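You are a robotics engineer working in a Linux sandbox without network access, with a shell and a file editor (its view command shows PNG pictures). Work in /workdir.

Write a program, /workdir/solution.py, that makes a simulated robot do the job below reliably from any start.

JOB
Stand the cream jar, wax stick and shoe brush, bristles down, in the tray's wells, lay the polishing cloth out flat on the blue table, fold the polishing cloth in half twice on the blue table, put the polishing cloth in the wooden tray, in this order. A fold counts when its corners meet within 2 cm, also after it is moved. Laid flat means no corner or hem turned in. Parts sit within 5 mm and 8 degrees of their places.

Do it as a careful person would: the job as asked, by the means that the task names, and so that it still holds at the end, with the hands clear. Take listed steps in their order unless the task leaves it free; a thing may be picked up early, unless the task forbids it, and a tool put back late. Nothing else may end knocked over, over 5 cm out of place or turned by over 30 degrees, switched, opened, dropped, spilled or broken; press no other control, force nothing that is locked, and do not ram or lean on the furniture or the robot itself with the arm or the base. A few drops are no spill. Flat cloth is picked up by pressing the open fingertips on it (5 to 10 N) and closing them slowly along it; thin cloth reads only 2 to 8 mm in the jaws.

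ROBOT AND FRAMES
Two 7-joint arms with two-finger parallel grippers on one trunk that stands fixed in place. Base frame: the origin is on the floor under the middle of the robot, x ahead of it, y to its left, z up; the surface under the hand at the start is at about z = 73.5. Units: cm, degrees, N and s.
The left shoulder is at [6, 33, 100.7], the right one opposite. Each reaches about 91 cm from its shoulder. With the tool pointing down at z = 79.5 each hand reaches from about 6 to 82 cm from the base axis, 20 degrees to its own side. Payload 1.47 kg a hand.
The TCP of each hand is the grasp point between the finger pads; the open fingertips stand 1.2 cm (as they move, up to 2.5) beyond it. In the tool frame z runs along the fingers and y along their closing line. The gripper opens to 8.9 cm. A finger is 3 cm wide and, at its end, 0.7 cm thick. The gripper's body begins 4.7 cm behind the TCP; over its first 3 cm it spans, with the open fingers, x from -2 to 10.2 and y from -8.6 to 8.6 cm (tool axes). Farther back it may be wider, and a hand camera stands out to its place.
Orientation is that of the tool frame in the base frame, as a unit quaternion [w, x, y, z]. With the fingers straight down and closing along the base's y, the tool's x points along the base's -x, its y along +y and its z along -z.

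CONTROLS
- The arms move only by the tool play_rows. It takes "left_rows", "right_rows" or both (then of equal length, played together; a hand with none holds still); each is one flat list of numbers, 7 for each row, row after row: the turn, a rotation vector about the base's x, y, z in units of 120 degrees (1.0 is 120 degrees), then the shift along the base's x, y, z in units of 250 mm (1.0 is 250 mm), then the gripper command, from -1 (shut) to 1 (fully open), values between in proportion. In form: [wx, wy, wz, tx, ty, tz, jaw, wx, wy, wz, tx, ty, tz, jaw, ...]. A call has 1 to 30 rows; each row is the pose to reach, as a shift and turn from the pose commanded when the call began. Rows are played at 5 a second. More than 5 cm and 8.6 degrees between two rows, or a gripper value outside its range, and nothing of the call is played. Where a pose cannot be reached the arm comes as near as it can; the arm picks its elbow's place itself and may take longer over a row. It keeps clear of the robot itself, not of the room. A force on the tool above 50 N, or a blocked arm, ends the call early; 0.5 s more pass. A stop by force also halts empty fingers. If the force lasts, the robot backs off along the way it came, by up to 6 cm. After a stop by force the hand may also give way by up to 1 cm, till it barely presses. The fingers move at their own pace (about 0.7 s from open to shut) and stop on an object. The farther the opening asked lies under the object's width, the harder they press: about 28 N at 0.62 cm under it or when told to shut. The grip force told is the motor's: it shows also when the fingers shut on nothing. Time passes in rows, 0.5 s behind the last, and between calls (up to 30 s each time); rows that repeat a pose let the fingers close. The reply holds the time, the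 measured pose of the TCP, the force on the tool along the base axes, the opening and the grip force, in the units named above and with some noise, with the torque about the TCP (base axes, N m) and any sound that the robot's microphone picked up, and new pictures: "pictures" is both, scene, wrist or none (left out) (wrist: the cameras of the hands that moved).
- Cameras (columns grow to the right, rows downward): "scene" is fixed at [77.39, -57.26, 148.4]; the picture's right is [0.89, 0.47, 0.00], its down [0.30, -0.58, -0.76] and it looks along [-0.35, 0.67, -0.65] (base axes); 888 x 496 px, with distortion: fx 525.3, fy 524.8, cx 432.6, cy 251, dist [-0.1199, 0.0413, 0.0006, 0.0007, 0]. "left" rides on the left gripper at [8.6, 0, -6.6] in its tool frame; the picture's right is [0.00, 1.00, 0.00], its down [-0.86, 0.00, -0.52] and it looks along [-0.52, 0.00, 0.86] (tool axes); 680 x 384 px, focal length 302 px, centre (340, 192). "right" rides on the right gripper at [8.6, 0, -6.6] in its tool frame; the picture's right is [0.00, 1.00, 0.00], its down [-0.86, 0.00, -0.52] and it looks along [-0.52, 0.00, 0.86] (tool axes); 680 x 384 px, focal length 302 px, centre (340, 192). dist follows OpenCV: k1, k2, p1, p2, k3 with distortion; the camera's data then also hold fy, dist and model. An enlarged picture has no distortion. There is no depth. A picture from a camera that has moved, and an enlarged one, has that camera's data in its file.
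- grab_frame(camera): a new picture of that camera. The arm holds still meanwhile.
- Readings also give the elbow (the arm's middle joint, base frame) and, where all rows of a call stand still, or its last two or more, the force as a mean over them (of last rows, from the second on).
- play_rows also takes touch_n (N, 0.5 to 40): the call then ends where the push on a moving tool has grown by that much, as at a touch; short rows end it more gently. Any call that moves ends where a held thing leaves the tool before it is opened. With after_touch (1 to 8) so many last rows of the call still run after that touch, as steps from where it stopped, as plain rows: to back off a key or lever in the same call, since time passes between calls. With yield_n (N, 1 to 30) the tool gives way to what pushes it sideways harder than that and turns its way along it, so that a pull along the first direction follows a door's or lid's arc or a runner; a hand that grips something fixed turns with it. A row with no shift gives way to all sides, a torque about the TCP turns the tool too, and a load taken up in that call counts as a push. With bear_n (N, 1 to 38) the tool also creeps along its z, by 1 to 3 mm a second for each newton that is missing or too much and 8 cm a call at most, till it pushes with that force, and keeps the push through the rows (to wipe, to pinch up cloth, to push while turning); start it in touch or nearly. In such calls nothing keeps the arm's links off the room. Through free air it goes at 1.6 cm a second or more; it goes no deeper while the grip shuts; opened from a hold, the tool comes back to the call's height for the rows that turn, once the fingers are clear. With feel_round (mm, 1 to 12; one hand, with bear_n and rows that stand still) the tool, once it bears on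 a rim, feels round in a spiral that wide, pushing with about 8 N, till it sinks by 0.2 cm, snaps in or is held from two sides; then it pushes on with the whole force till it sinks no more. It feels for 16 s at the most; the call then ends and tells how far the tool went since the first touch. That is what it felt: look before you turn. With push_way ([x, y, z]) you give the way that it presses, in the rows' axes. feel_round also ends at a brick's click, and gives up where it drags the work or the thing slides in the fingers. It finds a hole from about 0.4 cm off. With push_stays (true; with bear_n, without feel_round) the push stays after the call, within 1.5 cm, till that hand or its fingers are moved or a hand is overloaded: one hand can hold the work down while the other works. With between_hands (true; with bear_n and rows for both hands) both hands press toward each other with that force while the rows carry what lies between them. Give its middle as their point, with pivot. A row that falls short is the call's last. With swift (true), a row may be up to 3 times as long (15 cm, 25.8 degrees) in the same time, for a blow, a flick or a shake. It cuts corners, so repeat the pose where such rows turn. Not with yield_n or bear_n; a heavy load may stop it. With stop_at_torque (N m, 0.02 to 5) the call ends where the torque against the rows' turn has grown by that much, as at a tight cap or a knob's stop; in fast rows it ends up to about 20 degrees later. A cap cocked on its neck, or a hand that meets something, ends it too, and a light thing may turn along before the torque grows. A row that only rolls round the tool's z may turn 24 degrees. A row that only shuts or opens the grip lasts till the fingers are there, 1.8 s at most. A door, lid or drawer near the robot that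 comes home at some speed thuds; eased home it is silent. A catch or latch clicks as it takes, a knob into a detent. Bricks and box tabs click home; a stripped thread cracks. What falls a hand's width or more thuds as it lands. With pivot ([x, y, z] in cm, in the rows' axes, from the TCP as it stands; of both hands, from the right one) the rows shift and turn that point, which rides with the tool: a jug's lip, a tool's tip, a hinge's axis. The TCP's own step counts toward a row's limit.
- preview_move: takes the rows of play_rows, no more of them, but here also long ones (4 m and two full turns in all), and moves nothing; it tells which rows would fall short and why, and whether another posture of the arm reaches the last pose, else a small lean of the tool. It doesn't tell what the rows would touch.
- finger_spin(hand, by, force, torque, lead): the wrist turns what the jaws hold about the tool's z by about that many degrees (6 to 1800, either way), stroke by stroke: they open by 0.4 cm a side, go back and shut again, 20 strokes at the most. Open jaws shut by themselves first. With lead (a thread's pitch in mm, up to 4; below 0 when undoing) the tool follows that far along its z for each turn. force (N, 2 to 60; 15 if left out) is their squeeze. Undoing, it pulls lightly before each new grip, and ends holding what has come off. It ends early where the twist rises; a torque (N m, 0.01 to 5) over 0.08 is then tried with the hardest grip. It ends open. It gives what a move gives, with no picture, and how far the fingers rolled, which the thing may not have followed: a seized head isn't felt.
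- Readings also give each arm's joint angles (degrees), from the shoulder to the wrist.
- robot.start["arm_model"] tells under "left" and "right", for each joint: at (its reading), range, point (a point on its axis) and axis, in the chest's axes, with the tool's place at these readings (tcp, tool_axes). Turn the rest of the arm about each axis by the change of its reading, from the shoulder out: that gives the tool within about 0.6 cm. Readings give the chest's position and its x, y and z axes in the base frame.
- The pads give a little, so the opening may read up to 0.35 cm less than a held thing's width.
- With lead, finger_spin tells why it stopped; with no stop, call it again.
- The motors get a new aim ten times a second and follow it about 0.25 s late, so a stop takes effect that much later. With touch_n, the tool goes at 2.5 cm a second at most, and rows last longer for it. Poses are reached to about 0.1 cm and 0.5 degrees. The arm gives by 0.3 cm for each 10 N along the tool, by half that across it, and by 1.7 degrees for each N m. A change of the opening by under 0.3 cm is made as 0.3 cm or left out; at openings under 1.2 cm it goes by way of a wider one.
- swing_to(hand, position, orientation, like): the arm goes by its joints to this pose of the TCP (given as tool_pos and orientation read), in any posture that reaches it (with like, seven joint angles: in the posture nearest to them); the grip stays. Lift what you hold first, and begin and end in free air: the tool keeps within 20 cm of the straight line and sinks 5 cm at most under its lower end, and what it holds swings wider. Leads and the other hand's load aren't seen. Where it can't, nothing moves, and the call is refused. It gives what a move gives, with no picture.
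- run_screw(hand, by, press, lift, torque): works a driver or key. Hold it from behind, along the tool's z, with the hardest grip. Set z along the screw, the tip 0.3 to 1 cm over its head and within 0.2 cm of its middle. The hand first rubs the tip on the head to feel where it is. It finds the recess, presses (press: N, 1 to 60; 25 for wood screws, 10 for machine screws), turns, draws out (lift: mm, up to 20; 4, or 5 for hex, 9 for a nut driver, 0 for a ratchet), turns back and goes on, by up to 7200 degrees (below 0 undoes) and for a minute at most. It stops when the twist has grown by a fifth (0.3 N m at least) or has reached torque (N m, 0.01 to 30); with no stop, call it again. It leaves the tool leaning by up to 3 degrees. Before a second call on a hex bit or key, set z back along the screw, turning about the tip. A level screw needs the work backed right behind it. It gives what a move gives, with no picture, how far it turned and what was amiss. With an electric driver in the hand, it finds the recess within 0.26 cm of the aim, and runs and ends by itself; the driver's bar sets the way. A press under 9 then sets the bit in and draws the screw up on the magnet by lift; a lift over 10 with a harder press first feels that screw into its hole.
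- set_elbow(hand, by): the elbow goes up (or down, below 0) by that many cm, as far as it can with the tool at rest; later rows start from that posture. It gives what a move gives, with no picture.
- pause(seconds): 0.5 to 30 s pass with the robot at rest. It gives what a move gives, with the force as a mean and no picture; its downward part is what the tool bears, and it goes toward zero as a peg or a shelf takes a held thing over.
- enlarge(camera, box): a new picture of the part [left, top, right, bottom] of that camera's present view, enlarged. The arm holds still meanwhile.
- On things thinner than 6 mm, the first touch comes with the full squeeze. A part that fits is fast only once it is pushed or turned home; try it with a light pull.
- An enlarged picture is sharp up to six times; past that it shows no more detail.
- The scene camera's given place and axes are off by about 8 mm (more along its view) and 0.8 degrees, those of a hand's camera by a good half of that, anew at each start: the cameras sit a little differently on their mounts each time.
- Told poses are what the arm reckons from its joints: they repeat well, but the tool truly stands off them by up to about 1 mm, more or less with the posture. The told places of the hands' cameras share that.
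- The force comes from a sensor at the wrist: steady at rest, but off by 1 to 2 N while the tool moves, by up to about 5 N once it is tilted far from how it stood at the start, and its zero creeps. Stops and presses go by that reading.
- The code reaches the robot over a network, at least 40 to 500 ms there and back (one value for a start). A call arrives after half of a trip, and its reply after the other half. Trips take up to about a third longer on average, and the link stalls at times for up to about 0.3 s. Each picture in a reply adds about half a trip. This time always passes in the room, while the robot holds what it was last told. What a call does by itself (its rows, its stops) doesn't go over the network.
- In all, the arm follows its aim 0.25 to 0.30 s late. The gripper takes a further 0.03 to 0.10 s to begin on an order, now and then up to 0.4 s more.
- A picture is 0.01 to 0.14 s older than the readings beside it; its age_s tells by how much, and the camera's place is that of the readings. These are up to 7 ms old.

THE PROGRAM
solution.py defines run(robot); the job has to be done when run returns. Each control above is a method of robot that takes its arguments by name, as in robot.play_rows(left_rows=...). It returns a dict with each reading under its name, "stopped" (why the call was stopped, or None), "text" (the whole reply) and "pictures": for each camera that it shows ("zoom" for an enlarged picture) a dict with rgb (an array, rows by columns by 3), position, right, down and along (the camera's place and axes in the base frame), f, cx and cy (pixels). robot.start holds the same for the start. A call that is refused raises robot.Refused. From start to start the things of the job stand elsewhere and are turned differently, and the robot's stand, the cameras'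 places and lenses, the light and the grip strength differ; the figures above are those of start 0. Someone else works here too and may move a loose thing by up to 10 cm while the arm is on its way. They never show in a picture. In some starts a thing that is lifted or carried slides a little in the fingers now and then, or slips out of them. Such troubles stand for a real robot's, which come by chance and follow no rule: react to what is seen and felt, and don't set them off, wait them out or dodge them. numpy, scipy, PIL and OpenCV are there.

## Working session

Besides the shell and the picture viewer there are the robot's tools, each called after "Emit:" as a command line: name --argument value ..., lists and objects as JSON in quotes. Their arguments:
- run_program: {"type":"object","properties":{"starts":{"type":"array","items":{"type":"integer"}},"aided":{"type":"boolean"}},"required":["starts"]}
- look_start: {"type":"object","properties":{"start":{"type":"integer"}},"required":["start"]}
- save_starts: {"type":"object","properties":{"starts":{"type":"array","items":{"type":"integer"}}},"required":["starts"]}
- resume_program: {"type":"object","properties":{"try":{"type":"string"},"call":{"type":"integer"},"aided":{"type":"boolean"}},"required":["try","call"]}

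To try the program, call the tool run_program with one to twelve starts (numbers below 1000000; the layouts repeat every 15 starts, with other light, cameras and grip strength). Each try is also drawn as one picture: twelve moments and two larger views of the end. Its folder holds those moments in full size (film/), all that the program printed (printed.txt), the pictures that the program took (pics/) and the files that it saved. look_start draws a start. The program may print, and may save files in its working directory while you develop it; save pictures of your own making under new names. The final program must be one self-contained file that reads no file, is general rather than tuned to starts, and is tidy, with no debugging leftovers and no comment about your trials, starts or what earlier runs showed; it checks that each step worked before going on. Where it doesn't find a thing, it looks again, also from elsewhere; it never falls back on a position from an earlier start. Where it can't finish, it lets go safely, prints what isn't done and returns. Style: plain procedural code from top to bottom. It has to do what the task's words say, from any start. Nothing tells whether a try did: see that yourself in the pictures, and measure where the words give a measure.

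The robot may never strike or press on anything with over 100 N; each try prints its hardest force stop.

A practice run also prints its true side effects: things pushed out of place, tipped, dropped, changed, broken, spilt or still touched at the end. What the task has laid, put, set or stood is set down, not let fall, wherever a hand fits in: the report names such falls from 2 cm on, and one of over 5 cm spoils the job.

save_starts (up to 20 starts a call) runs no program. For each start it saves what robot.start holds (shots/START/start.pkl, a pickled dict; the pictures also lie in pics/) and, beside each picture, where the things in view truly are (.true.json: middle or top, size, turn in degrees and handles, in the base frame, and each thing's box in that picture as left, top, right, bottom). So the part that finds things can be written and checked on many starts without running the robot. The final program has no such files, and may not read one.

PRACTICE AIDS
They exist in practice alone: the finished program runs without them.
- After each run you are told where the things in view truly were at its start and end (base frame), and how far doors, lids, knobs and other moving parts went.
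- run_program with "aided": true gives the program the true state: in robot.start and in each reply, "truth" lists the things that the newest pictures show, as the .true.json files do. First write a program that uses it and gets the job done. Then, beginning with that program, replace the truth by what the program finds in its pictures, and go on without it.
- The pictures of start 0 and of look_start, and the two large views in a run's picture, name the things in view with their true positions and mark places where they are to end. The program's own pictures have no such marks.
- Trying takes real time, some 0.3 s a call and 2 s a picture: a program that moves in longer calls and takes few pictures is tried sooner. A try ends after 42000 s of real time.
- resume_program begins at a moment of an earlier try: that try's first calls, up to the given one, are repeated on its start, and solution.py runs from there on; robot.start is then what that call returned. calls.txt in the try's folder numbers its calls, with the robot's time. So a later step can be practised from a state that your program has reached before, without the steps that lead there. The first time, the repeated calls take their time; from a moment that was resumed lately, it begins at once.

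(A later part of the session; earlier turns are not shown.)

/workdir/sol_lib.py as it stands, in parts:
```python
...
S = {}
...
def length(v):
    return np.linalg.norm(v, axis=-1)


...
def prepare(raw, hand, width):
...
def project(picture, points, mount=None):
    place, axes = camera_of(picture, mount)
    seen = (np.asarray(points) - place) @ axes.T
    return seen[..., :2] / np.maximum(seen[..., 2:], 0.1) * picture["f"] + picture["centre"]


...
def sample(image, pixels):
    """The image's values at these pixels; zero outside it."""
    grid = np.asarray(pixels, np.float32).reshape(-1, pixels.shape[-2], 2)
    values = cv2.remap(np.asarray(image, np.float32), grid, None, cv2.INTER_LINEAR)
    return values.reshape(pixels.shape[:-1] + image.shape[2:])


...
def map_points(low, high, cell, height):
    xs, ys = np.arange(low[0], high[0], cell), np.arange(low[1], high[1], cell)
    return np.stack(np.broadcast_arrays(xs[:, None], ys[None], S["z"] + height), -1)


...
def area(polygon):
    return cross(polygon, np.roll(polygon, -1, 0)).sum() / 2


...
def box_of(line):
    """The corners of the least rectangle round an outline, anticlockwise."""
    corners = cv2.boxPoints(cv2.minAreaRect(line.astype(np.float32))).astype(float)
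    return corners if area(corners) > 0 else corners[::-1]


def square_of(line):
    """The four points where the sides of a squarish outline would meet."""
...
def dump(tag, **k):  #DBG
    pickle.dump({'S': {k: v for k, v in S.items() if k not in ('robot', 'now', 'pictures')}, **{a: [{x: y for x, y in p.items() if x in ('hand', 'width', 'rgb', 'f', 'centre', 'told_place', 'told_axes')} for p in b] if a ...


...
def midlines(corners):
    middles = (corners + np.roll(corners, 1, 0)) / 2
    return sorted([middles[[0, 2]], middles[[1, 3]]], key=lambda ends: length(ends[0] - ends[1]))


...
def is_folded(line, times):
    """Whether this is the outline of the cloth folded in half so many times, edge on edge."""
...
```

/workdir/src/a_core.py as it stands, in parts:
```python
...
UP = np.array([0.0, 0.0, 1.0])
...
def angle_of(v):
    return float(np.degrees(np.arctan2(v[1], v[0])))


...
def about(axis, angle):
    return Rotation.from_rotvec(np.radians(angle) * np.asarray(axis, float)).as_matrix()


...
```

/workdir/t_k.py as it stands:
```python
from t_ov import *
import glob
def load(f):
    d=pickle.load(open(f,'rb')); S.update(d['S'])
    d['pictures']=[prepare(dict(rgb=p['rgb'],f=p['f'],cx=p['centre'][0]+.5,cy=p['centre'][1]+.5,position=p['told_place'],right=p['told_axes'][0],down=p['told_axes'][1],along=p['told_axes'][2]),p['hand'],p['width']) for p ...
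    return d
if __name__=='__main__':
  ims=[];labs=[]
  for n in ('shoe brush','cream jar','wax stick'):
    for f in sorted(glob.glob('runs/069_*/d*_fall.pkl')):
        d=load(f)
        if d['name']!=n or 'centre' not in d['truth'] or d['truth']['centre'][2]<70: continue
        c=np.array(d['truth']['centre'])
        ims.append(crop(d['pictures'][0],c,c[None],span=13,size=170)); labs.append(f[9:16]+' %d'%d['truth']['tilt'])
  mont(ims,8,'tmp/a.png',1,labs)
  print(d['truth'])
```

View /workdir/tmp/a.png

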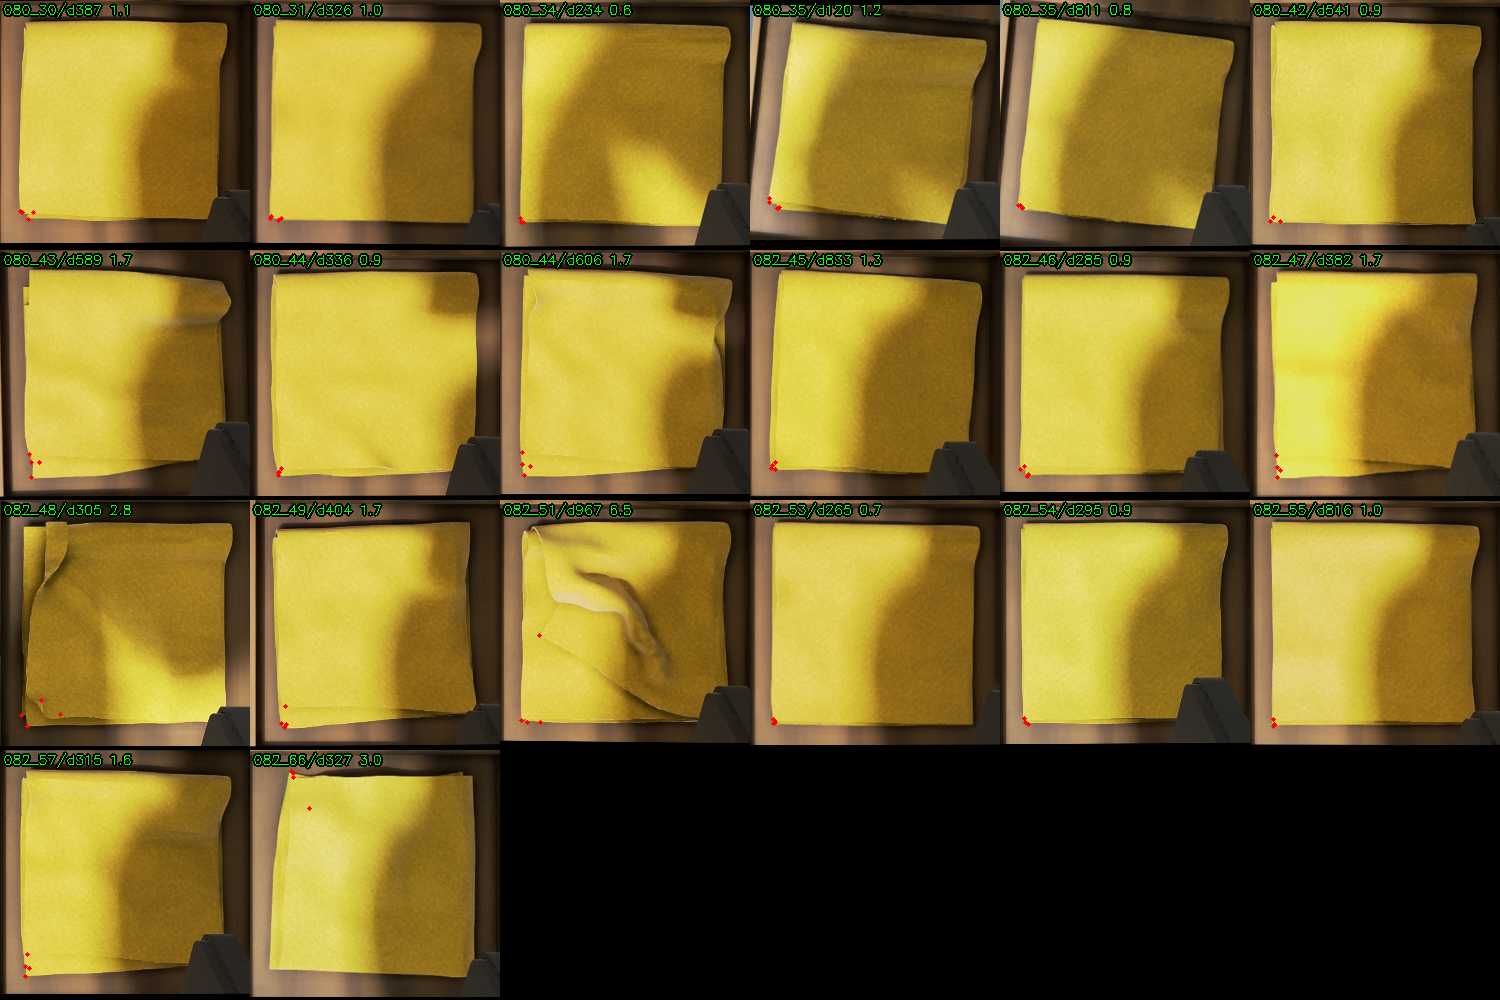

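```bash
cd /workdir && cat > t_se.py <<'E'
import sys,glob,pickle
from t_k import *
def response(p,line,h,cell=0.05):
    ends=midlines(box_of(line)); middle=ends[0].mean(0); spin=about(UP,angle_of(ends[1][1]-ends[1][0]))
    local=(line-middle)@spin[:2,:2]
    grid=map_points(local.min(0)-0.5,local.max(0)+0.5,cell,h)
    inside=cv2.fillPoly(np.zeros(grid.shape[:2],np.uint8),[np.int32((local-grid[0,0,:2])[:,::-1]/cell)],1)
    px=project(p,grid@spin.T+[*middle,0])
    level=np.log(sample(p['rgb'][...,:2].astype(np.float32).sum(-1),px)+20)
    clear=ndimage.minimum_filter(sample(p['clear'],px),25)>0.99
    out=[]
    for k in (1,-1):
        r=ndimage.gaussian_filter(level,(1.5,4.0)[::k],order=(2,0)[::k])*1.5**2
        out.append((r,inside,clear,k))
    return level,out
def score(out,depth,th):
    return sum(((np.abs(r)>th)&clear&(ndimage.minimum_filter(inside,(int(2*depth/0.05),21)[::k],mode='constant')>0)).sum() for r,inside,clear,k in out)*0.05**2
if __name__=='__main__':
  rows=pickle.load(open('tmp/see_rows.pkl','rb')); res=[]
  for r in rows:
    d=load(r[0]); line=d['line']
    ok=is_folded.__code__ and ((13.8<r[3]<15.9 and 28.5<r[4]<31.4 and area(line)>395) if r[1]=='strip' else (12.5<r[3] and r[4]<16.6 and area(line)>165))
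    if not ok: continue
    R=[]
    for k in (0,1):
        p=prepare(d['zooms'][k],d['pictures'][k]['hand'],8.89)
        R.append(response(p,line,{'tray':1.2,'square':0.6,'strip':0.3}[r[1]])[1])
    res.append((r,[[[score(o,dep,th) for o in R] for th in (0.015,0.025,0.04)] for dep in (1.6,1.9,2.3)]))
  pickle.dump(res,open('tmp/se.pkl','wb'))
  for kind in ('strip','square','tray'):
    print(kind)
    for r,s in sorted([x for x in res if x[0][1]==kind],key=lambda x:x[0][2]):
        s=np.array(s)
        if r[2]>2 or s[1,0].max()>0.02: print(r[0][5:8]+'_'+r[0].split('start')[1][:7],r[2],*[np.round(x*100).astype(int).ravel().tolist() for x in s])
E
python3 t_se.py
```

```text
strip
080_30/d201 0.3 [62, 650, 0, 416, 0, 230] [59, 636, 0, 413, 0, 230] [51, 601, 0, 398, 0, 226]
082_53/d180 0.3 [2, 36, 0, 0, 0, 0] [2, 31, 0, 0, 0, 0] [2, 30, 0, 0, 0, 0]
080_31/d206 0.4 [21, 51, 0, 0, 0, 0] [21, 48, 0, 0, 0, 0] [21, 44, 0, 0, 0, 0]
080_31/d216 0.4 [3, 13, 0, 0, 0, 0] [3, 13, 0, 0, 0, 0] [3, 10, 0, 0, 0, 0]
080_34/d164 0.4 [36, 10, 0, 0, 0, 0] [35, 10, 0, 0, 0, 0] [34, 10, 0, 0, 0, 0]
080_30/d211 0.5 [31, 556, 0, 417, 0, 314] [30, 498, 0, 365, 0, 271] [27, 431, 0, 308, 0, 225]
080_34/d154 0.5 [85, 2, 2, 0, 0, 0] [85, 2, 2, 0, 0, 0] [77, 2, 2, 0, 0, 0]
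080_42/d173 0.5 [130, 124, 0, 0, 0, 0] [121, 116, 0, 0, 0, 0] [114, 105, 0, 0, 0, 0]
082_46/d197 0.5 [16, 74, 3, 3, 0, 0] [16, 62, 3, 2, 0, 0] [16, 52, 3, 2, 0, 0]
080_31/d477 0.6 [15, 43, 1, 13, 0, 1] [15, 40, 1, 13, 0, 1] [13, 25, 1, 11, 0, 1]
080_31/d752 0.6 [0, 18, 0, 0, 0, 0] [0, 11, 0, 0, 0, 0] [0, 10, 0, 0, 0, 0]
080_37/d868 0.6 [29, 165, 0, 3, 0, 0] [29, 162, 0, 3, 0, 0] [29, 159, 0, 3, 0, 0]
080_42/d183 0.6 [72, 21, 0, 0, 0, 0] [68, 21, 0, 0, 0, 0] [64, 16, 0, 0, 0, 0]
080_43/d255 0.6 [84, 1, 1, 0, 0, 0] [84, 1, 1, 0, 0, 0] [84, 1, 1, 0, 0, 0]
080_44/d436 0.6 [28, 9, 0, 0, 0, 0] [26, 9, 0, 0, 0, 0] [26, 9, 0, 0, 0, 0]
082_46/d187 0.6 [10, 160, 0, 0, 0, 0] [10, 159, 0, 0, 0, 0] [10, 151, 0, 0, 0, 0]
082_46/d210 0.6 [9, 112, 0, 10, 0, 2] [9, 105, 0, 10, 0, 2] [0, 95, 0, 8, 0, 2]
080_31/d467 0.7 [5, 49, 0, 0, 0, 0] [5, 49, 0, 0, 0, 0] [5, 48, 0, 0, 0, 0]
080_31/d742 0.7 [18, 50, 0, 1, 0, 0] [18, 50, 0, 1, 0, 0] [18, 50, 0, 1, 0, 0]
080_43/d228 0.7 [49, 50, 0, 0, 0, 0] [44, 47, 0, 0, 0, 0] [44, 45, 0, 0, 0, 0]
080_43/d238 0.7 [5, 0, 0, 0, 0, 0] [5, 0, 0, 0, 0, 0] [4, 0, 0, 0, 0, 0]
080_44/d253 0.7 [75, 70, 10, 0, 0, 0] [74, 70, 10, 0, 0, 0] [44, 25, 8, 0, 0, 0]
080_44/d446 0.7 [39, 29, 12, 1, 2, 0] [34, 26, 12, 1, 2, 0] [28, 8, 12, 1, 2, 0]
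082_54/d210 0.7 [216, 0, 8, 0, 0, 0] [200, 0, 8, 0, 0, 0] [183, 0, 8, 0, 0, 0]
082_54/d220 0.7 [215, 2, 2, 0, 0, 0] [201, 2, 1, 0, 0, 0] [187, 2, 0, 0, 0, 0]
080_44/d243 0.8 [57, 27, 0, 0, 0, 0] [55, 26, 0, 0, 0, 0] [55, 26, 0, 0, 0, 0]
082_47/d310 0.8 [19, 5, 0, 0, 0, 0] [18, 5, 0, 0, 0, 0] [18, 5, 0, 0, 0, 0]
082_47/d320 0.8 [2, 0, 0, 0, 0, 0] [2, 0, 0, 0, 0, 0] [2, 0, 0, 0, 0, 0]
082_51/d850 0.8 [77, 28, 0, 0, 0, 0] [77, 26, 0, 0, 0, 0] [72, 25, 0, 0, 0, 0]
082_57/d230 0.8 [155, 52, 0, 0, 0, 0] [152, 48, 0, 0, 0, 0] [140, 45, 0, 0, 0, 0]
082_57/d240 0.8 [105, 8, 0, 0, 0, 0] [102, 7, 0, 0, 0, 0] [94, 6, 0, 0, 0, 0]
080_42/d355 0.9 [55, 109, 0, 3, 0, 0] [55, 101, 0, 3, 0, 0] [52, 101, 0, 3, 0, 0]
082_51/d823 0.9 [65, 114, 0, 0, 0, 0] [60, 106, 0, 0, 0, 0] [51, 96, 0, 0, 0, 0]
082_51/d833 0.9 [62, 29, 2, 0, 0, 0] [60, 25, 2, 0, 0, 0] [58, 25, 2, 0, 0, 0]
082_55/d193 0.9 [44, 6, 2, 0, 0, 0] [42, 6, 2, 0, 0, 0] [35, 6, 0, 0, 0, 0]
080_42/d365 1.0 [1, 6, 0, 2, 0, 0] [1, 6, 0, 1, 0, 0] [1, 4, 0, 1, 0, 0]
080_43/d459 1.0 [30, 49, 0, 0, 0, 0] [30, 48, 0, 0, 0, 0] [30, 47, 0, 0, 0, 0]
080_43/d469 1.0 [27, 1, 0, 0, 0, 0] [25, 1, 0, 0, 0, 0] [24, 1, 0, 0, 0, 0]
082_51/d863 1.0 [96, 37, 0, 1, 0, 0] [93, 37, 0, 1, 0, 0] [89, 37, 0, 1, 0, 0]
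082_55/d203 1.0 [8, 0, 0, 0, 0, 0] [7, 0, 0, 0, 0, 0] [7, 0, 0, 0, 0, 0]
080_35/d718 1.2 [17, 22, 0, 0, 0, 0] [16, 22, 0, 0, 0, 0] [15, 20, 0, 0, 0, 0]
082_45/d722 1.2 [35, 646, 0, 7, 0, 0] [35, 629, 0, 7, 0, 0] [35, 582, 0, 7, 0, 0]
080_32/d951 1.3 [162, 29, 11, 9, 0, 2] [141, 23, 7, 6, 0, 1] [119, 11, 5, 2, 0, 0]
080_35/d469 1.3 [40, 3, 0, 0, 0, 0] [40, 1, 0, 0, 0, 0] [39, 1, 0, 0, 0, 0]
080_35/d728 1.3 [26, 2, 0, 0, 0, 0] [26, 2, 0, 0, 0, 0] [26, 2, 0, 0, 0, 0]
080_37/d282 1.3 [24, 141, 0, 0, 0, 0] [24, 138, 0, 0, 0, 0] [24, 137, 0, 0, 0, 0]
080_37/d292 1.3 [15, 0, 1, 0, 0, 0] [13, 0, 1, 0, 0, 0] [11, 0, 1, 0, 0, 0]
082_49/d306 1.3 [66, 28, 0, 0, 0, 0] [62, 24, 0, 0, 0, 0] [58, 23, 0, 0, 0, 0]
080_32/d941 1.4 [178, 162, 1, 6, 0, 0] [169, 154, 0, 5, 0, 0] [161, 140, 0, 5, 0, 0]
080_32/d968 1.4 [188, 18, 13, 8, 0, 0] [177, 12, 11, 5, 0, 0] [155, 6, 10, 4, 0, 0]
080_35/d459 1.4 [9, 24, 0, 0, 0, 0] [8, 24, 0, 0, 0, 0] [7, 21, 0, 0, 0, 0]
082_49/d316 1.4 [11, 5, 0, 0, 0, 0] [8, 2, 0, 0, 0, 0] [7, 2, 0, 0, 0, 0]
080_32/d661 1.5 [258, 186, 0, 0, 0, 0] [239, 172, 0, 0, 0, 0] [219, 162, 0, 0, 0, 0]
080_32/d688 1.5 [116, 18, 1, 8, 0, 0] [113, 18, 1, 8, 0, 0] [97, 18, 0, 8, 0, 0]
080_32/d812 1.5 [1, 4, 0, 0, 0, 0] [1, 3, 0, 0, 0, 0] [1, 0, 0, 0, 0, 0]
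082_49/d329 1.5 [10, 17, 0, 0, 0, 0] [9, 15, 0, 0, 0, 0] [7, 13, 0, 0, 0, 0]
082_49/d342 1.5 [28, 10, 10, 0, 0, 0] [24, 10, 10, 0, 0, 0] [24, 10, 10, 0, 0, 0]
082_55/d741 1.5 [15, 1, 0, 0, 0, 0] [9, 1, 0, 0, 0, 0] [9, 0, 0, 0, 0, 0]
080_30/d104 1.6 [84, 702, 2, 461, 0, 264] [76, 690, 2, 459, 0, 264] [72, 651, 2, 448, 0, 264]
080_30/d105 1.6 [31, 550, 0, 423, 0, 312] [27, 493, 0, 374, 0, 271] [26, 430, 0, 320, 0, 225]
080_30/d107 1.6 [60, 545, 0, 415, 0, 313] [57, 486, 0, 363, 0, 267] [53, 439, 0, 323, 0, 235]
080_32/d671 1.6 [208, 6, 2, 1, 0, 0] [197, 3, 2, 0, 0, 0] [189, 3, 2, 0, 0, 0]
080_32/d785 1.6 [167, 160, 6, 6, 0, 0] [161, 144, 6, 6, 0, 0] [146, 118, 6, 6, 0, 0]
082_66/d187 1.6 [48, 20, 0, 0, 0, 0] [45, 20, 0, 0, 0, 0] [44, 19, 0, 0, 0, 0]
080_42/d738 1.7 [101, 137, 0, 0, 0, 0] [89, 128, 0, 0, 0, 0] [74, 113, 0, 0, 0, 0]
082_45/d745 1.7 [14, 38, 0, 1, 0, 0] [8, 32, 0, 1, 0, 0] [7, 26, 0, 1, 0, 0]
082_55/d731 1.7 [42, 6, 0, 0, 0, 0] [38, 6, 0, 0, 0, 0] [37, 6, 0, 0, 0, 0]
080_31/d769 1.8 [24, 74, 6, 0, 0, 0] [24, 70, 6, 0, 0, 0] [24, 60, 6, 0, 0, 0]
082_45/d732 1.8 [10, 58, 0, 0, 0, 0] [9, 51, 0, 0, 0, 0] [4, 46, 0, 0, 0, 0]
080_35/d107 1.9 [8, 37, 0, 0, 0, 0] [8, 37, 0, 0, 0, 0] [7, 37, 0, 0, 0, 0]
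080_35/d108 1.9 [10, 8, 0, 0, 0, 0] [10, 8, 0, 0, 0, 0] [10, 8, 0, 0, 0, 0]
082_45/d758 1.9 [14, 67, 0, 0, 0, 0] [12, 60, 0, 0, 0, 0] [6, 53, 0, 0, 0, 0]
082_66/d197 1.9 [20, 3, 0, 0, 0, 0] [20, 2, 0, 0, 0, 0] [18, 1, 0, 0, 0, 0]
080_42/d748 2.0 [102, 13, 0, 0, 0, 0] [95, 13, 0, 0, 0, 0] [85, 12, 0, 0, 0, 0]
080_37/d420 2.3 [14, 156, 0, 0, 0, 0] [14, 147, 0, 0, 0, 0] [14, 140, 0, 0, 0, 0]
080_37/d430 2.3 [7, 15, 0, 0, 0, 0] [6, 11, 0, 0, 0, 0] [6, 10, 0, 0, 0, 0]
080_41/d189 2.3 [200, 23, 1, 0, 0, 0] [192, 23, 1, 0, 0, 0] [183, 21, 1, 0, 0, 0]
080_41/d216 2.3 [137, 26, 2, 0, 0, 0] [137, 26, 2, 0, 0, 0] [130, 26, 2, 0, 0, 0]
080_41/d199 2.4 [61, 1, 0, 0, 0, 0] [59, 1, 0, 0, 0, 0] [51, 1, 0, 0, 0, 0]
082_48/d219 2.9 [327, 38, 0, 0, 0, 0] [315, 38, 0, 0, 0, 0] [288, 32, 0, 0, 0, 0]
082_48/d230 2.9 [233, 11, 0, 0, 0, 0] [229, 11, 0, 0, 0, 0] [214, 11, 0, 0, 0, 0]
080_30/d713 5.9 [103, 502, 27, 329, 8, 225] [97, 484, 25, 317, 8, 218] [86, 454, 21, 292, 5, 201]
080_30/d730 6.1 [87, 539, 31, 382, 6, 240] [86, 518, 30, 366, 6, 231] [81, 482, 28, 337, 4, 210]
080_30/d703 6.2 [158, 704, 6, 441, 0, 263] [158, 685, 6, 438, 0, 263] [153, 635, 6, 418, 0, 256]
082_51/d592 6.5 [80, 73, 0, 21, 0, 5] [79, 69, 0, 18, 0, 4] [78, 46, 0, 7, 0, 1]
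082_51/d582 6.8 [95, 125, 0, 0, 0, 0] [77, 120, 0, 0, 0, 0] [73, 112, 0, 0, 0, 0]
square
082_66/d221 0.4 [11, 0, 0, 0, 0, 0] [11, 0, 0, 0, 0, 0] [8, 0, 0, 0, 0, 0]
082_53/d214 0.5 [57, 72, 0, 0, 0, 0] [42, 65, 0, 0, 0, 0] [37, 59, 0, 0, 0, 0]
082_53/d225 0.6 [78, 24, 1, 0, 0, 0] [69, 20, 1, 0, 0, 0] [52, 13, 1, 0, 0, 0]
082_53/d238 0.6 [35, 7, 0, 0, 0, 0] [31, 7, 0, 0, 0, 0] [28, 7, 0, 0, 0, 0]
082_66/d232 0.6 [107, 1, 0, 0, 0, 0] [100, 1, 0, 0, 0, 0] [85, 1, 0, 0, 0, 0]
082_66/d245 0.6 [116, 5, 0, 0, 0, 0] [110, 5, 0, 0, 0, 0] [104, 5, 0, 0, 0, 0]
080_35/d492 0.7 [59, 14, 0, 0, 0, 0] [53, 14, 0, 0, 0, 0] [42, 13, 0, 0, 0, 0]
080_34/d187 0.8 [218, 22, 4, 0, 0, 0] [185, 22, 0, 0, 0, 0] [178, 21, 0, 0, 0, 0]
080_34/d198 0.8 [162, 13, 3, 0, 0, 0] [109, 1, 0, 0, 0, 0] [104, 1, 0, 0, 0, 0]
080_31/d250 0.9 [9, 62, 0, 0, 0, 0] [9, 61, 0, 0, 0, 0] [8, 56, 0, 0, 0, 0]
080_31/d290 0.9 [11, 47, 0, 0, 0, 0] [11, 44, 0, 0, 0, 0] [11, 37, 0, 0, 0, 0]
082_66/d279 0.9 [2106, 1049, 1205, 426, 681, 195] [1945, 890, 1129, 339, 646, 143] [1785, 631, 1075, 196, 637, 87]
080_31/d239 1.0 [1, 28, 0, 1, 0, 0] [1, 19, 0, 0, 0, 0] [1, 15, 0, 0, 0, 0]
080_31/d277 1.0 [10, 49, 0, 0, 0, 0] [9, 48, 0, 0, 0, 0] [9, 46, 0, 0, 0, 0]
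080_35/d117 1.0 [87, 27, 0, 0, 0, 0] [81, 25, 0, 0, 0, 0] [70, 19, 0, 0, 0, 0]
080_35/d751 1.0 [75, 49, 0, 0, 0, 0] [70, 49, 0, 0, 0, 0] [62, 45, 0, 0, 0, 0]
080_42/d388 1.0 [2, 30, 0, 7, 0, 1] [2, 29, 0, 7, 0, 1] [2, 25, 0, 7, 0, 1]
080_42/d399 1.0 [6, 0, 1, 0, 0, 0] [6, 0, 1, 0, 0, 0] [5, 0, 1, 0, 0, 0]
080_30/d351 1.1 [71, 543, 0, 428, 0, 327] [67, 488, 0, 378, 0, 284] [57, 429, 0, 326, 0, 242]
080_42/d412 1.1 [13, 2, 0, 0, 0, 0] [12, 2, 0, 0, 0, 0] [4, 2, 0, 0, 0, 0]
082_46/d234 1.1 [81, 165, 0, 0, 0, 0] [79, 162, 0, 0, 0, 0] [70, 149, 0, 0, 0, 0]
082_54/d244 1.1 [48, 6, 0, 0, 0, 0] [40, 6, 0, 0, 0, 0] [29, 6, 0, 0, 0, 0]
082_54/d255 1.1 [209, 9, 0, 0, 0, 0] [196, 8, 0, 0, 0, 0] [182, 5, 0, 0, 0, 0]
082_55/d765 1.1 [22, 1, 0, 0, 0, 0] [17, 0, 0, 0, 0, 0] [5, 0, 0, 0, 0, 0]
082_55/d789 1.1 [50, 3, 0, 0, 0, 0] [47, 2, 0, 0, 0, 0] [43, 2, 0, 0, 0, 0]
080_30/d234 1.2 [10, 557, 0, 439, 0, 345] [9, 536, 0, 421, 0, 329] [5, 468, 0, 365, 0, 282]
080_30/d298 1.2 [30, 611, 0, 480, 0, 376] [28, 552, 0, 425, 0, 328] [27, 461, 0, 344, 0, 256]
080_30/d311 1.2 [65, 633, 0, 497, 0, 384] [63, 578, 0, 448, 0, 341] [57, 487, 0, 365, 0, 270]
080_30/d338 1.2 [42, 536, 0, 419, 0, 314] [40, 465, 0, 354, 0, 257] [32, 435, 0, 331, 0, 240]
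080_35/d115 1.2 [98, 84, 4, 7, 0, 0] [93, 78, 3, 7, 0, 0] [83, 77, 2, 7, 0, 0]
080_35/d775 1.2 [68, 17, 0, 0, 0, 0] [67, 17, 0, 0, 0, 0] [55, 14, 0, 0, 0, 0]
080_44/d276 1.2 [8, 2, 0, 0, 0, 0] [8, 2, 0, 0, 0, 0] [8, 2, 0, 0, 0, 0]
082_54/d268 1.2 [196, 7, 1, 0, 0, 0] [186, 4, 0, 0, 0, 0] [175, 3, 0, 0, 0, 0]
080_35/d113 1.3 [94, 65, 1, 5, 0, 0] [88, 60, 0, 5, 0, 0] [81, 51, 0, 5, 0, 0]
080_35/d503 1.3 [74, 13, 0, 0, 0, 0] [64, 9, 0, 0, 0, 0] [58, 6, 0, 0, 0, 0]
080_35/d516 1.3 [64, 23, 0, 0, 0, 0] [50, 21, 0, 0, 0, 0] [40, 18, 0, 0, 0, 0]
080_35/d583 1.3 [78, 17, 0, 0, 0, 0] [67, 17, 0, 0, 0, 0] [61, 12, 0, 0, 0, 0]
080_35/d623 1.3 [51, 28, 2, 0, 1, 0] [39, 27, 1, 0, 0, 0] [33, 21, 0, 0, 0, 0]
082_46/d245 1.3 [53, 156, 0, 1, 0, 0] [45, 136, 0, 0, 0, 0] [42, 132, 0, 0, 0, 0]
082_55/d776 1.3 [46, 4, 0, 0, 0, 0] [42, 3, 0, 0, 0, 0] [42, 3, 0, 0, 0, 0]
080_30/d258 1.4 [65, 551, 0, 422, 0, 314] [62, 487, 0, 364, 0, 263] [59, 440, 0, 326, 0, 233]
080_30/d271 1.4 [69, 535, 0, 406, 0, 308] [67, 465, 0, 342, 0, 252] [64, 415, 0, 302, 0, 221]
080_35/d110 1.4 [84, 83, 0, 3, 0, 0] [74, 74, 0, 1, 0, 0] [69, 70, 0, 1, 0, 0]
080_42/d479 1.4 [90, 27, 1, 1, 0, 0] [90, 26, 1, 1, 0, 0] [83, 26, 1, 1, 0, 0]
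080_42/d505 1.4 [133, 40, 1, 3, 0, 0] [131, 38, 1, 3, 0, 0] [127, 37, 1, 3, 0, 0]
082_46/d258 1.4 [9, 74, 0, 1, 0, 0] [9, 68, 0, 1, 0, 0] [7, 64, 0, 1, 0, 0]
080_35/d543 1.5 [84, 21, 0, 0, 0, 0] [79, 20, 0, 0, 0, 0] [64, 17, 0, 0, 0, 0]
080_35/d596 1.5 [66, 14, 0, 0, 0, 0] [60, 14, 0, 0, 0, 0] [54, 11, 0, 0, 0, 0]
080_42/d492 1.5 [122, 27, 2, 2, 0, 0] [119, 27, 2, 2, 0, 0] [119, 27, 2, 2, 0, 0]
082_45/d782 1.5 [10, 31, 0, 1, 0, 0] [10, 22, 0, 0, 0, 0] [9, 14, 0, 0, 0, 0]
080_35/d111 1.6 [128, 18, 6, 0, 0, 0] [121, 15, 6, 0, 0, 0] [108, 13, 6, 0, 0, 0]
080_35/d556 1.6 [64, 27, 2, 0, 0, 0] [42, 26, 0, 0, 0, 0] [32, 17, 0, 0, 0, 0]
082_66/d290 1.6 [131, 3, 0, 0, 0, 0] [123, 3, 0, 0, 0, 0] [109, 3, 0, 0, 0, 0]
082_66/d300 1.6 [95, 3, 0, 0, 0, 0] [92, 3, 0, 0, 0, 0] [88, 3, 0, 0, 0, 0]
080_30/d245 1.7 [63, 552, 3, 432, 0, 334] [55, 475, 1, 362, 0, 273] [50, 437, 0, 331, 0, 250]
082_57/d264 1.7 [62, 101, 31, 69, 18, 55] [13, 11, 0, 0, 0, 0] [7, 7, 0, 0, 0, 0]
080_31/d500 1.8 [24, 122, 1, 30, 0, 18] [17, 82, 0, 0, 0, 0] [15, 72, 0, 0, 0, 0]
080_35/d762 1.8 [74, 14, 0, 0, 0, 0] [66, 12, 0, 0, 0, 0] [53, 9, 0, 0, 0, 0]
080_42/d439 1.8 [64, 19, 0, 0, 0, 0] [64, 19, 0, 0, 0, 0] [62, 19, 0, 0, 0, 0]
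080_42/d452 1.8 [106, 27, 1, 0, 0, 0] [102, 27, 1, 0, 0, 0] [100, 27, 1, 0, 0, 0]
080_43/d530 1.8 [267, 15, 72, 1, 33, 0] [174, 14, 8, 1, 1, 0] [149, 13, 3, 1, 0, 0]
080_43/d540 1.8 [214, 45, 101, 7, 67, 3] [119, 31, 22, 0, 5, 0] [86, 22, 5, 0, 0, 0]
080_43/d553 1.8 [242, 66, 63, 6, 27, 0] [153, 57, 8, 5, 2, 0] [117, 38, 2, 2, 0, 0]
082_47/d344 1.8 [205, 153, 79, 91, 61, 73] [103, 58, 2, 7, 0, 4] [87, 47, 0, 0, 0, 0]
082_49/d366 1.8 [177, 133, 7, 15, 6, 12] [166, 112, 1, 1, 0, 0] [154, 100, 1, 1, 0, 0]
082_57/d288 1.8 [198, 10, 0, 0, 0, 0] [179, 10, 0, 0, 0, 0] [169, 9, 0, 0, 0, 0]
080_37/d570 1.9 [119, 11, 52, 0, 31, 0] [67, 11, 15, 0, 6, 0] [40, 11, 0, 0, 0, 0]
080_37/d580 1.9 [125, 17, 67, 0, 39, 0] [70, 13, 24, 0, 11, 0] [32, 13, 3, 0, 0, 0]
080_37/d607 1.9 [144, 9, 71, 0, 28, 0] [91, 5, 31, 0, 4, 0] [26, 5, 2, 0, 0, 0]
080_44/d517 1.9 [37, 9, 5, 0, 0, 0] [13, 8, 0, 0, 0, 0] [2, 7, 0, 0, 0, 0]
080_44/d530 1.9 [90, 25, 28, 0, 4, 0] [61, 24, 10, 0, 0, 0] [9, 24, 0, 0, 0, 0]
082_45/d793 1.9 [86, 67, 3, 2, 1, 0] [77, 63, 0, 2, 0, 0] [74, 58, 0, 2, 0, 0]
082_45/d806 1.9 [92, 74, 0, 3, 0, 0] [89, 72, 0, 3, 0, 0] [81, 59, 0, 3, 0, 0]
082_47/d355 1.9 [155, 29, 0, 2, 0, 0] [129, 9, 0, 0, 0, 0] [106, 7, 0, 0, 0, 0]
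082_57/d275 1.9 [176, 4, 5, 0, 2, 0] [160, 4, 1, 0, 0, 0] [133, 3, 0, 0, 0, 0]
080_31/d628 2.0 [13, 87, 0, 0, 0, 0] [13, 74, 0, 0, 0, 0] [12, 64, 0, 0, 0, 0]
080_37/d504 2.0 [179, 7, 105, 0, 74, 0] [109, 6, 48, 0, 31, 0] [34, 6, 0, 0, 0, 0]
080_37/d517 2.0 [211, 34, 106, 0, 78, 0] [133, 28, 46, 0, 36, 0] [72, 27, 5, 0, 5, 0]
080_37/d530 2.0 [207, 14, 110, 1, 85, 0] [122, 11, 33, 1, 16, 0] [85, 10, 8, 1, 0, 0]
080_37/d543 2.0 [178, 23, 83, 0, 60, 0] [86, 20, 10, 0, 5, 0] [69, 19, 0, 0, 0, 0]
080_43/d492 2.0 [26, 50, 8, 18, 0, 8] [4, 15, 0, 1, 0, 0] [4, 14, 0, 0, 0, 0]
080_44/d507 2.0 [74, 15, 12, 0, 0, 0] [53, 13, 2, 0, 0, 0] [30, 13, 0, 0, 0, 0]
080_44/d557 2.0 [27, 7, 5, 0, 0, 0] [11, 5, 0, 0, 0, 0] [1, 5, 0, 0, 0, 0]
080_44/d570 2.0 [80, 12, 18, 0, 0, 0] [39, 12, 0, 0, 0, 0] [9, 12, 0, 0, 0, 0]
080_31/d511 2.1 [34, 58, 3, 0, 0, 0] [24, 52, 0, 0, 0, 0] [24, 47, 0, 0, 0, 0]
080_31/d588 2.1 [28, 86, 0, 6, 0, 0] [13, 51, 0, 0, 0, 0] [13, 39, 0, 0, 0, 0]
080_44/d469 2.1 [91, 102, 41, 45, 32, 38] [30, 31, 0, 0, 0, 0] [28, 25, 0, 0, 0, 0]
080_44/d480 2.1 [0, 8, 0, 0, 0, 0] [0, 7, 0, 0, 0, 0] [0, 6, 0, 0, 0, 0]
082_49/d377 2.1 [230, 58, 21, 0, 5, 0] [179, 48, 1, 0, 0, 0] [148, 43, 1, 0, 0, 0]
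080_43/d503 2.2 [146, 17, 21, 0, 0, 0] [132, 12, 21, 0, 0, 0] [122, 10, 21, 0, 0, 0]
082_51/d940 2.2 [272, 29, 89, 0, 69, 0] [169, 25, 7, 0, 5, 0] [143, 17, 0, 0, 0, 0]
080_31/d561 2.3 [15, 68, 1, 0, 0, 0] [12, 53, 0, 0, 0, 0] [10, 44, 0, 0, 0, 0]
080_31/d601 2.3 [15, 50, 0, 0, 0, 0] [14, 39, 0, 0, 0, 0] [14, 33, 0, 0, 0, 0]
082_51/d927 2.3 [268, 23, 104, 0, 77, 0] [156, 20, 11, 0, 8, 0] [126, 13, 0, 0, 0, 0]
080_31/d548 2.4 [24, 73, 3, 0, 0, 0] [17, 54, 0, 0, 0, 0] [13, 38, 0, 0, 0, 0]
080_31/d538 2.5 [26, 104, 0, 7, 0, 0] [21, 70, 0, 0, 0, 0] [13, 38, 0, 0, 0, 0]
082_51/d887 2.5 [121, 148, 56, 74, 42, 54] [48, 62, 1, 4, 0, 0] [41, 55, 1, 4, 0, 0]
082_51/d898 2.5 [175, 5, 44, 0, 27, 0] [127, 3, 3, 0, 1, 0] [120, 3, 0, 0, 0, 0]
082_51/d911 2.5 [236, 3, 53, 0, 28, 0] [177, 3, 15, 0, 8, 0] [153, 1, 0, 0, 0, 0]
080_37/d453 2.6 [83, 147, 42, 67, 29, 44] [35, 95, 3, 31, 1, 16] [26, 52, 0, 6, 0, 0]
080_37/d464 2.6 [346, 53, 213, 3, 136, 0] [251, 49, 137, 3, 85, 0] [101, 43, 32, 3, 16, 0]
080_37/d477 2.7 [206, 22, 101, 0, 57, 0] [114, 18, 34, 0, 13, 0] [80, 14, 15, 0, 3, 0]
082_48/d254 2.9 [567, 241, 223, 121, 118, 84] [457, 143, 156, 40, 81, 17] [363, 98, 127, 11, 65, 1]
082_48/d265 2.9 [465, 451, 184, 221, 113, 136] [380, 374, 143, 166, 94, 93] [343, 243, 137, 80, 90, 32]
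082_48/d278 2.9 [567, 513, 244, 196, 169, 106] [450, 430, 158, 153, 96, 79] [364, 283, 123, 76, 73, 22]
082_51/d616 6.8 [20, 5, 0, 0, 0, 0] [20, 4, 0, 0, 0, 0] [17, 3, 0, 0, 0, 0]
082_51/d627 6.9 [124, 43, 0, 3, 0, 0] [124, 43, 0, 3, 0, 0] [120, 41, 0, 3, 0, 0]
082_51/d640 6.9 [129, 53, 2, 1, 0, 0] [128, 53, 2, 1, 0, 0] [126, 51, 2, 1, 0, 0]
082_51/d656 6.9 [128, 33, 4, 1, 0, 0] [124, 33, 3, 1, 0, 0] [120, 32, 3, 1, 0, 0]
082_51/d669 6.9 [121, 42, 3, 1, 0, 0] [119, 42, 3, 1, 0, 0] [116, 40, 3, 1, 0, 0]
082_51/d685 7.0 [125, 33, 1, 1, 0, 0] [120, 33, 1, 1, 0, 0] [118, 32, 1, 1, 0, 0]
082_51/d698 7.0 [132, 41, 1, 1, 0, 0] [132, 41, 1, 1, 0, 0] [130, 38, 1, 1, 0, 0]
082_51/d714 7.0 [110, 33, 2, 3, 0, 0] [106, 32, 2, 3, 0, 0] [104, 32, 2, 3, 0, 0]
080_42/d822 16.4 [1725, 1044, 1178, 871, 940, 753] [1581, 944, 1083, 794, 862, 685] [1261, 688, 822, 569, 641, 487]
080_42/d809 16.5 [1616, 988, 1122, 860, 894, 766] [1465, 903, 1022, 789, 824, 704] [1141, 652, 763, 561, 589, 500]
080_42/d849 16.5 [1638, 1044, 1153, 896, 910, 802] [1500, 961, 1058, 831, 842, 744] [1212, 720, 837, 624, 652, 562]
080_42/d862 16.5 [1701, 978, 1150, 847, 927, 751] [1541, 887, 1044, 770, 843, 686] [1210, 616, 769, 528, 604, 468]
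080_42/d889 16.5 [1704, 1002, 1176, 872, 932, 788] [1564, 926, 1091, 807, 868, 730] [1305, 692, 888, 604, 696, 547]
080_42/d782 16.6 [1422, 875, 969, 701, 761, 625] [1215, 668, 792, 520, 608, 460] [822, 330, 456, 205, 305, 171]
080_42/d771 16.7 [1612, 2088, 859, 1198, 383, 598] [1507, 1958, 800, 1126, 354, 560] [1226, 1789, 624, 1038, 262, 515]
tray
080_34/d234 0.6 [138, 59, 2, 1, 0, 0] [103, 39, 2, 0, 0, 0] [93, 33, 2, 0, 0, 0]
082_53/d265 0.7 [44, 136, 0, 0, 0, 0] [40, 118, 0, 0, 0, 0] [33, 95, 0, 0, 0, 0]
080_35/d811 0.8 [47, 97, 0, 0, 0, 0] [45, 97, 0, 0, 0, 0] [41, 77, 0, 0, 0, 0]
080_42/d541 0.9 [86, 134, 0, 1, 0, 0] [84, 129, 0, 1, 0, 0] [82, 119, 0, 1, 0, 0]
080_44/d336 0.9 [64, 59, 5, 2, 0, 0] [59, 53, 5, 2, 0, 0] [51, 50, 5, 2, 0, 0]
082_46/d285 0.9 [83, 196, 0, 5, 0, 0] [82, 193, 0, 5, 0, 0] [80, 184, 0, 5, 0, 0]
082_54/d295 0.9 [129, 24, 0, 0, 0, 0] [127, 22, 0, 0, 0, 0] [117, 18, 0, 0, 0, 0]
080_31/d326 1.0 [20, 115, 0, 0, 0, 0] [20, 109, 0, 0, 0, 0] [19, 106, 0, 0, 0, 0]
082_55/d816 1.0 [42, 40, 0, 0, 0, 0] [39, 39, 0, 0, 0, 0] [37, 37, 0, 0, 0, 0]
080_30/d387 1.1 [86, 36, 0, 0, 0, 0] [82, 35, 0, 0, 0, 0] [77, 26, 0, 0, 0, 0]
080_35/d120 1.2 [83, 99, 0, 0, 0, 0] [78, 93, 0, 0, 0, 0] [70, 83, 0, 0, 0, 0]
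082_45/d833 1.3 [79, 313, 0, 3, 0, 0] [75, 308, 0, 3, 0, 0] [70, 287, 0, 3, 0, 0]
082_57/d315 1.6 [214, 148, 4, 4, 0, 0] [212, 147, 4, 4, 0, 0] [207, 140, 4, 4, 0, 0]
080_43/d589 1.7 [122, 225, 4, 6, 0, 0] [118, 217, 4, 6, 0, 0] [110, 204, 4, 6, 0, 0]
080_44/d606 1.7 [129, 329, 1, 116, 0, 81] [119, 288, 1, 84, 0, 56] [116, 254, 1, 66, 0, 43]
082_47/d382 1.7 [74, 23, 1, 0, 0, 0] [70, 23, 1, 0, 0, 0] [66, 21, 1, 0, 0, 0]
082_49/d404 1.7 [100, 97, 0, 3, 0, 0] [85, 95, 0, 3, 0, 0] [78, 75, 0, 1, 0, 0]
082_48/d305 2.8 [699, 565, 232, 173, 133, 102] [574, 469, 151, 136, 70, 80] [471, 321, 128, 41, 63, 8]
082_66/d327 3.0 [45, 59, 0, 0, 0, 0] [43, 44, 0, 0, 0, 0] [41, 39, 0, 0, 0, 0]
082_51/d967 6.5 [1069, 993, 281, 298, 123, 144] [1016, 967, 259, 284, 113, 139] [972, 945, 236, 282, 106, 139]
```

```bash
cd /workdir && python3 v12.py 4 330 01 080_start30:see:234:234 080_start44:see:606:606
```

```text
(no output)
```

View /workdir/tmp/a.png

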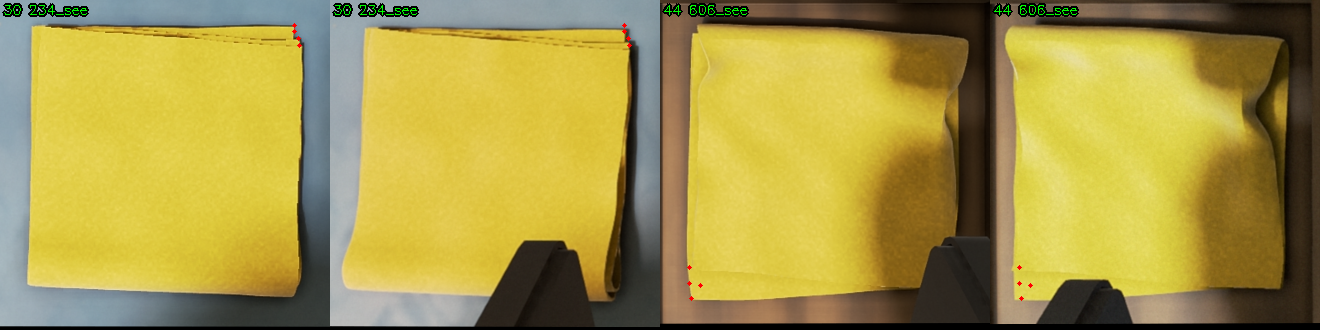

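```bash
cd /workdir && cat > t_st.py <<'E'
import sys,glob,pickle
from t_k import *
import sol_lib
sol_lib.note=lambda *a:None
for pat in sys.argv[1:]:
  for run in sorted(glob.glob('runs/%s*'%pat),key=lambda r:int(r.split('start')[1])):
    fs=sorted([f for t in ('spread','wipe','flat') for f in glob.glob(run+'/d*_%s.pkl'%t)],key=lambda f:int(f.split('/d')[1].split('_')[0]))
    if not any('wipe' in f for f in fs): continue
    out=[]
    for f in fs:
        d=pickle.load(open(f,'rb')); S.update(d['S']); line=d['line']; c=np.array(d['truth'][0])[:,:2]
        s='%d'%(area(line)/10)
        if area(line)>800:
            tips=square_of(line); g=cdist(tips,line).min(1); o=cdist(c,tips).argmin(1)
            s+='('+' '.join('%s%.1f/%.1f'%('ABCD'[i],g[o[i]],length(c[i]-tips[o[i]])) for i in range(4) if g[o[i]]>0.7)+')'
        if 'grasps' in d: s+=':'+''.join('ABCD'[length(c-g[0][:2]).argmin()] if length(c-g[0][:2]).min()<6 else '?' for g in d['grasps'].values())
        else: s+=':'+f.split('_')[-1][:4]+f.split('/d')[1].split('_')[0]
        out.append(s)
    print(run[5:],' '.join(out))
E
python3 t_st.py 082_ 080_
```

```text
082_start45 19:D 43:BD 32:AD 53:BC 76:BA 86(D2.0/2.7):CB 80(C0.8/0.6 D1.4/2.3):DA 82(D0.8/2.5):CB 85(D2.2/3.4):DC 86(D2.3/3.2):AB 85(D2.0/2.5):BC 84(B0.9/1.0 D2.3/3.0):BA 84(D2.3/3.2):CB 86(D2.5/3.4):AB 81(D1.6/3.4):wipe336 20:A 31:BA 30:CA 37:CB 38:DB 46:AB 39:D? 74:CB 79:DA 84(B0.8/0.7):CB 68:DA 81(C1.2/1.1):CB 82(C1.3/1.2):AB 85(B1.2/2.0):wipe589 78:DC 85(D1.1/1.8):AB 47:DC 62:AB 86(D1.2/1.6):wipe676 81(C0.7/1.0):AB 86():flat707
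082_start47 15:B 41:A? 64:BC 86(B1.5/2.3):wipe145 79:CD 85(B1.2/2.1 C0.7/0.7 D0.8/0.5):DA 70:CB 86(B1.2/1.8):wipe212 77:DA 37:CB 68:DA 86():flat295
082_start48 28:AC 43:AD 44:BC 71:AD 86(B1.0/1.2):wipe164 86(B1.0/1.2):AD 69:BC 86():flat204
082_start49 15:B 34:BA 38:CD 33:?A 32:AB 32:AC 32:DC 83(A0.7/0.5 B0.9/1.3 C0.8/0.8 D1.1/1.8):wipe223 77:BC 84(C0.8/0.6):AD 71:BC 85():flat291
082_start51 31:B? 27:BC 23:BD 24:BD 24:BD 23:BD 23:BD 24:BD 23:BD 23:BD 23:BD 23:BD 23:BD 23:BD 23:BD 23:BD 22:AD 40:DC 71:AB 28:AC 58:BC 73:AD 82():BC 79:CD 80():BA 79:CD 83():BA 83(B1.5/3.5):wipe443 27:CA 37:BA 52:C? 67:CB 84(B1.6/2.4):DA 67:CB 84():flat567 19:? 33:?? 28:?A 32:CB 59:DA 83():flat808
082_start55 14:C 33:A? 61:AB 85(A0.9/0.8):wipe147 82():DC 86():flat178 29:?C 20:?D 31:BD 23:A? 35:AC 41:BD 58:BC 83(D1.6/3.6):wipe394 29:BC 34:?C 27:DC 46:A? 38:AB 77:CB 80():DA 81(D1.2/1.9):CB 79:AB 77:CB 74:DA 74:CB 81(C1.1/1.2 D1.3/1.1):DA 84(D1.5/2.4):AB 69:DC 85(D1.4/1.8):wipe685 79:BC 84():flat716
080_start30 19:B? 31:B? 35:BC 55:AD 83():BC 84():flat185 22:B? 27:DC 34:AB 60:DC 75:DA 74:CB 76:DA 76:CB 77:DA 76:CD 77:BA 84(D0.8/0.7):wipe617 62:BA 83(A0.7/1.1 B1.3/2.2):AD 69:BC 85():flat687 36:?? 40:BA 36:CB 36:BA 73:CB 77:DA 77:CD 70:BA 76:CD 78:BC 84(B1.3/1.7 C0.7/0.3):wipe930 78:AD 84(D1.8/3.1):BA 68:CD 84(D1.4/2.5):wipe1000 79:CB 84():flat1032
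080_start32 15:D 48:?B 31:BC 26:DC 46:AC 30:B? 41:AD 45:BA 46:D? 38:A? 21:AD 26:AC 25:DC 63:AD 83(D1.2/1.8):BC 42:AD 58:BC 73:AD 84(D1.2/1.9):wipe500 84(D1.2/2.0):BC 68:AD 83(D1.3/2.1):wipe542 80(D2.1/2.0):AB 84(B0.7/0.7 D1.1/1.6):DC 69:AB 84(B0.8/0.5):wipe613 78:AD 84():flat645 38:?? 45:BD 47:C? 48:BD 85():flat769 38:?? 47:BD 85(B0.8/0.8):wipe854 80():DC 82(C0.8/0.8):AB 68:DC 84():flat925
080_start33 25:AC 38:AD 31:AC 54:DC 82():AB 85(B0.9/0.9):wipe200 79:DA 86():flat232 19:B 22:AB 24:AB 24:AC 28:?C 47:BC 77:BA 84():CD 85(C0.7/0.5):BA 85(A0.8/0.6):wipe462 79:CB 78:DA 80(B0.7/0.8):CB 73:DC 84():AB 85():flat572 14:B 17:C? 23:DA 31:CB 25:CB 27:CD 31:A? 26:AD 23:BD 22:BC 23:BD 48:BA 79:CD 83():BC 83():AD 84():BC 84():AD 84():BC 81(A0.8/1.2 B0.9/2.2):wipe965 81(A0.9/1.2 B0.8/2.2):DC 84(B0.8/3.4):DA 86():flat1007
080_start34 15:B? 35:BC 66:AD 85():flat138 22:? 17:C 20:AC 38:DB 78:AB 82(B1.7/4.5):wipe341 82(B1.9/4.6):AD 67:CD 68:AD 67:BC 84(B2.8/4.7):AD 82(A0.7/0.9 B2.6/4.5):DC 80(B2.4/4.2):AB 82(B2.1/4.0):AD 83(B2.2/4.2):DC 82(B2.2/4.0 C0.8/0.5 D0.8/0.8):AD 78:DC 74:AB 82(A0.8/0.5 B1.9/2.7):wipe606 78:AD 81(B1.5/2.0 D1.4/1.4):CD 65:BA 82(B1.4/2.4):wipe677 75:DA 78:CB 82(B1.3/2.0):DA 81(A0.7/0.5):CB 80(B1.0/1.8 D1.3/1.7):AB 82(B1.3/2.3):DC 80(B1.3/2.3):DA
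080_start35 17:?C 46:AB 73:BC 76:AD 71:BA 71:CD 82(B0.8/3.6):BA 83(B2.1/4.1):CD 85(B2.4/4.4):DA 85(B2.1/4.0):DC 84():AB 82(C1.4/1.1):AD 80(A1.1/1.1):BA 80(A1.1/0.7):CD 85(B1.2/2.1):wipe352 80():CD 78:BA 77:CB 80(B0.9/1.9):DC 86():flat443 18:? 36:AC 39:BC 85():AB 83():flat702 22:A? 32:AB 37:DB 43:DC 61:BC 81(C0.8/0.6):AD 85(B1.9/3.1 C0.7/0.5 D1.5/2.2):DC 84(B1.9/3.2 D1.3/2.2):wipe955 78:AB 84(A0.7/0.7 B0.9/1.7):DC 70:AB 85(B1.4/2.3):wipe1026 76:AD 86():flat1058
080_start37 22:BC 29:DC 44:BC 49:BA 63:CD 73:BA 69:BC 72:AD 85(D1.7/2.5):wipe235 73:AB 85():flat266 38:?? 42:DB 83(D1.2/2.1):wipe334 79:CB 85(D1.2/2.1):CB 68:DA 85():flat404 17:? 33:DC 24:?B 29:AB 44:DC 65:AD 73:BA 84(D1.5/3.0):wipe749 78:BA 85(D0.8/1.3):BC 70:AD 85(D1.4/2.3):wipe820 78:AB 86():flat852
080_start41 16:BC 39:AB 42:DC 69:AB 85():flat173 38:DB 42:?? 42:DA 39:?? 37:DA 36:?? 20:A 15:CB 27:CB 20:DB 24:DA 38:CB 28:AB 33:?B 23:B 18:CB 20:CB 43:AB 45:DC 51:AB 84(B1.9/3.7):wipe643 79:AD 85(B1.4/2.2):BC 66:AD 84(B1.4/2.2 D1.9/3.1):BC 83(B1.5/2.3 D0.9/1.0):wipe742 83(B1.5/2.3 D1.0/1.0):AD 69:BC 76:DC 83(B1.3/2.0 C0.7/0.5):AD
080_start42 13:D? 31:AD 49:BC 80(B1.1/1.8):AD 86():flat157 24:BC 33:A? 50:DC 73:DA 85():CB 83(B1.1/1.2):wipe307 78:DA 84():flat339 22:A? 32:BD 31:BD 19:? 21:A? 32:AC 41:AB 58:?B 71:DA 84(A0.7/0.8):flat722
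080_start44 13:AC 22:DC 29:AD 51:AD 67:B? 66:AB 86():flat227 22:?? 58:AB 72:CB 85():DA 85():flat420 22:D? 45:AB 58:DC 76:DA 79:CB 80(B1.2/2.0):DA 80(D1.1/1.1):AB 84(B1.7/2.4):wipe767
```

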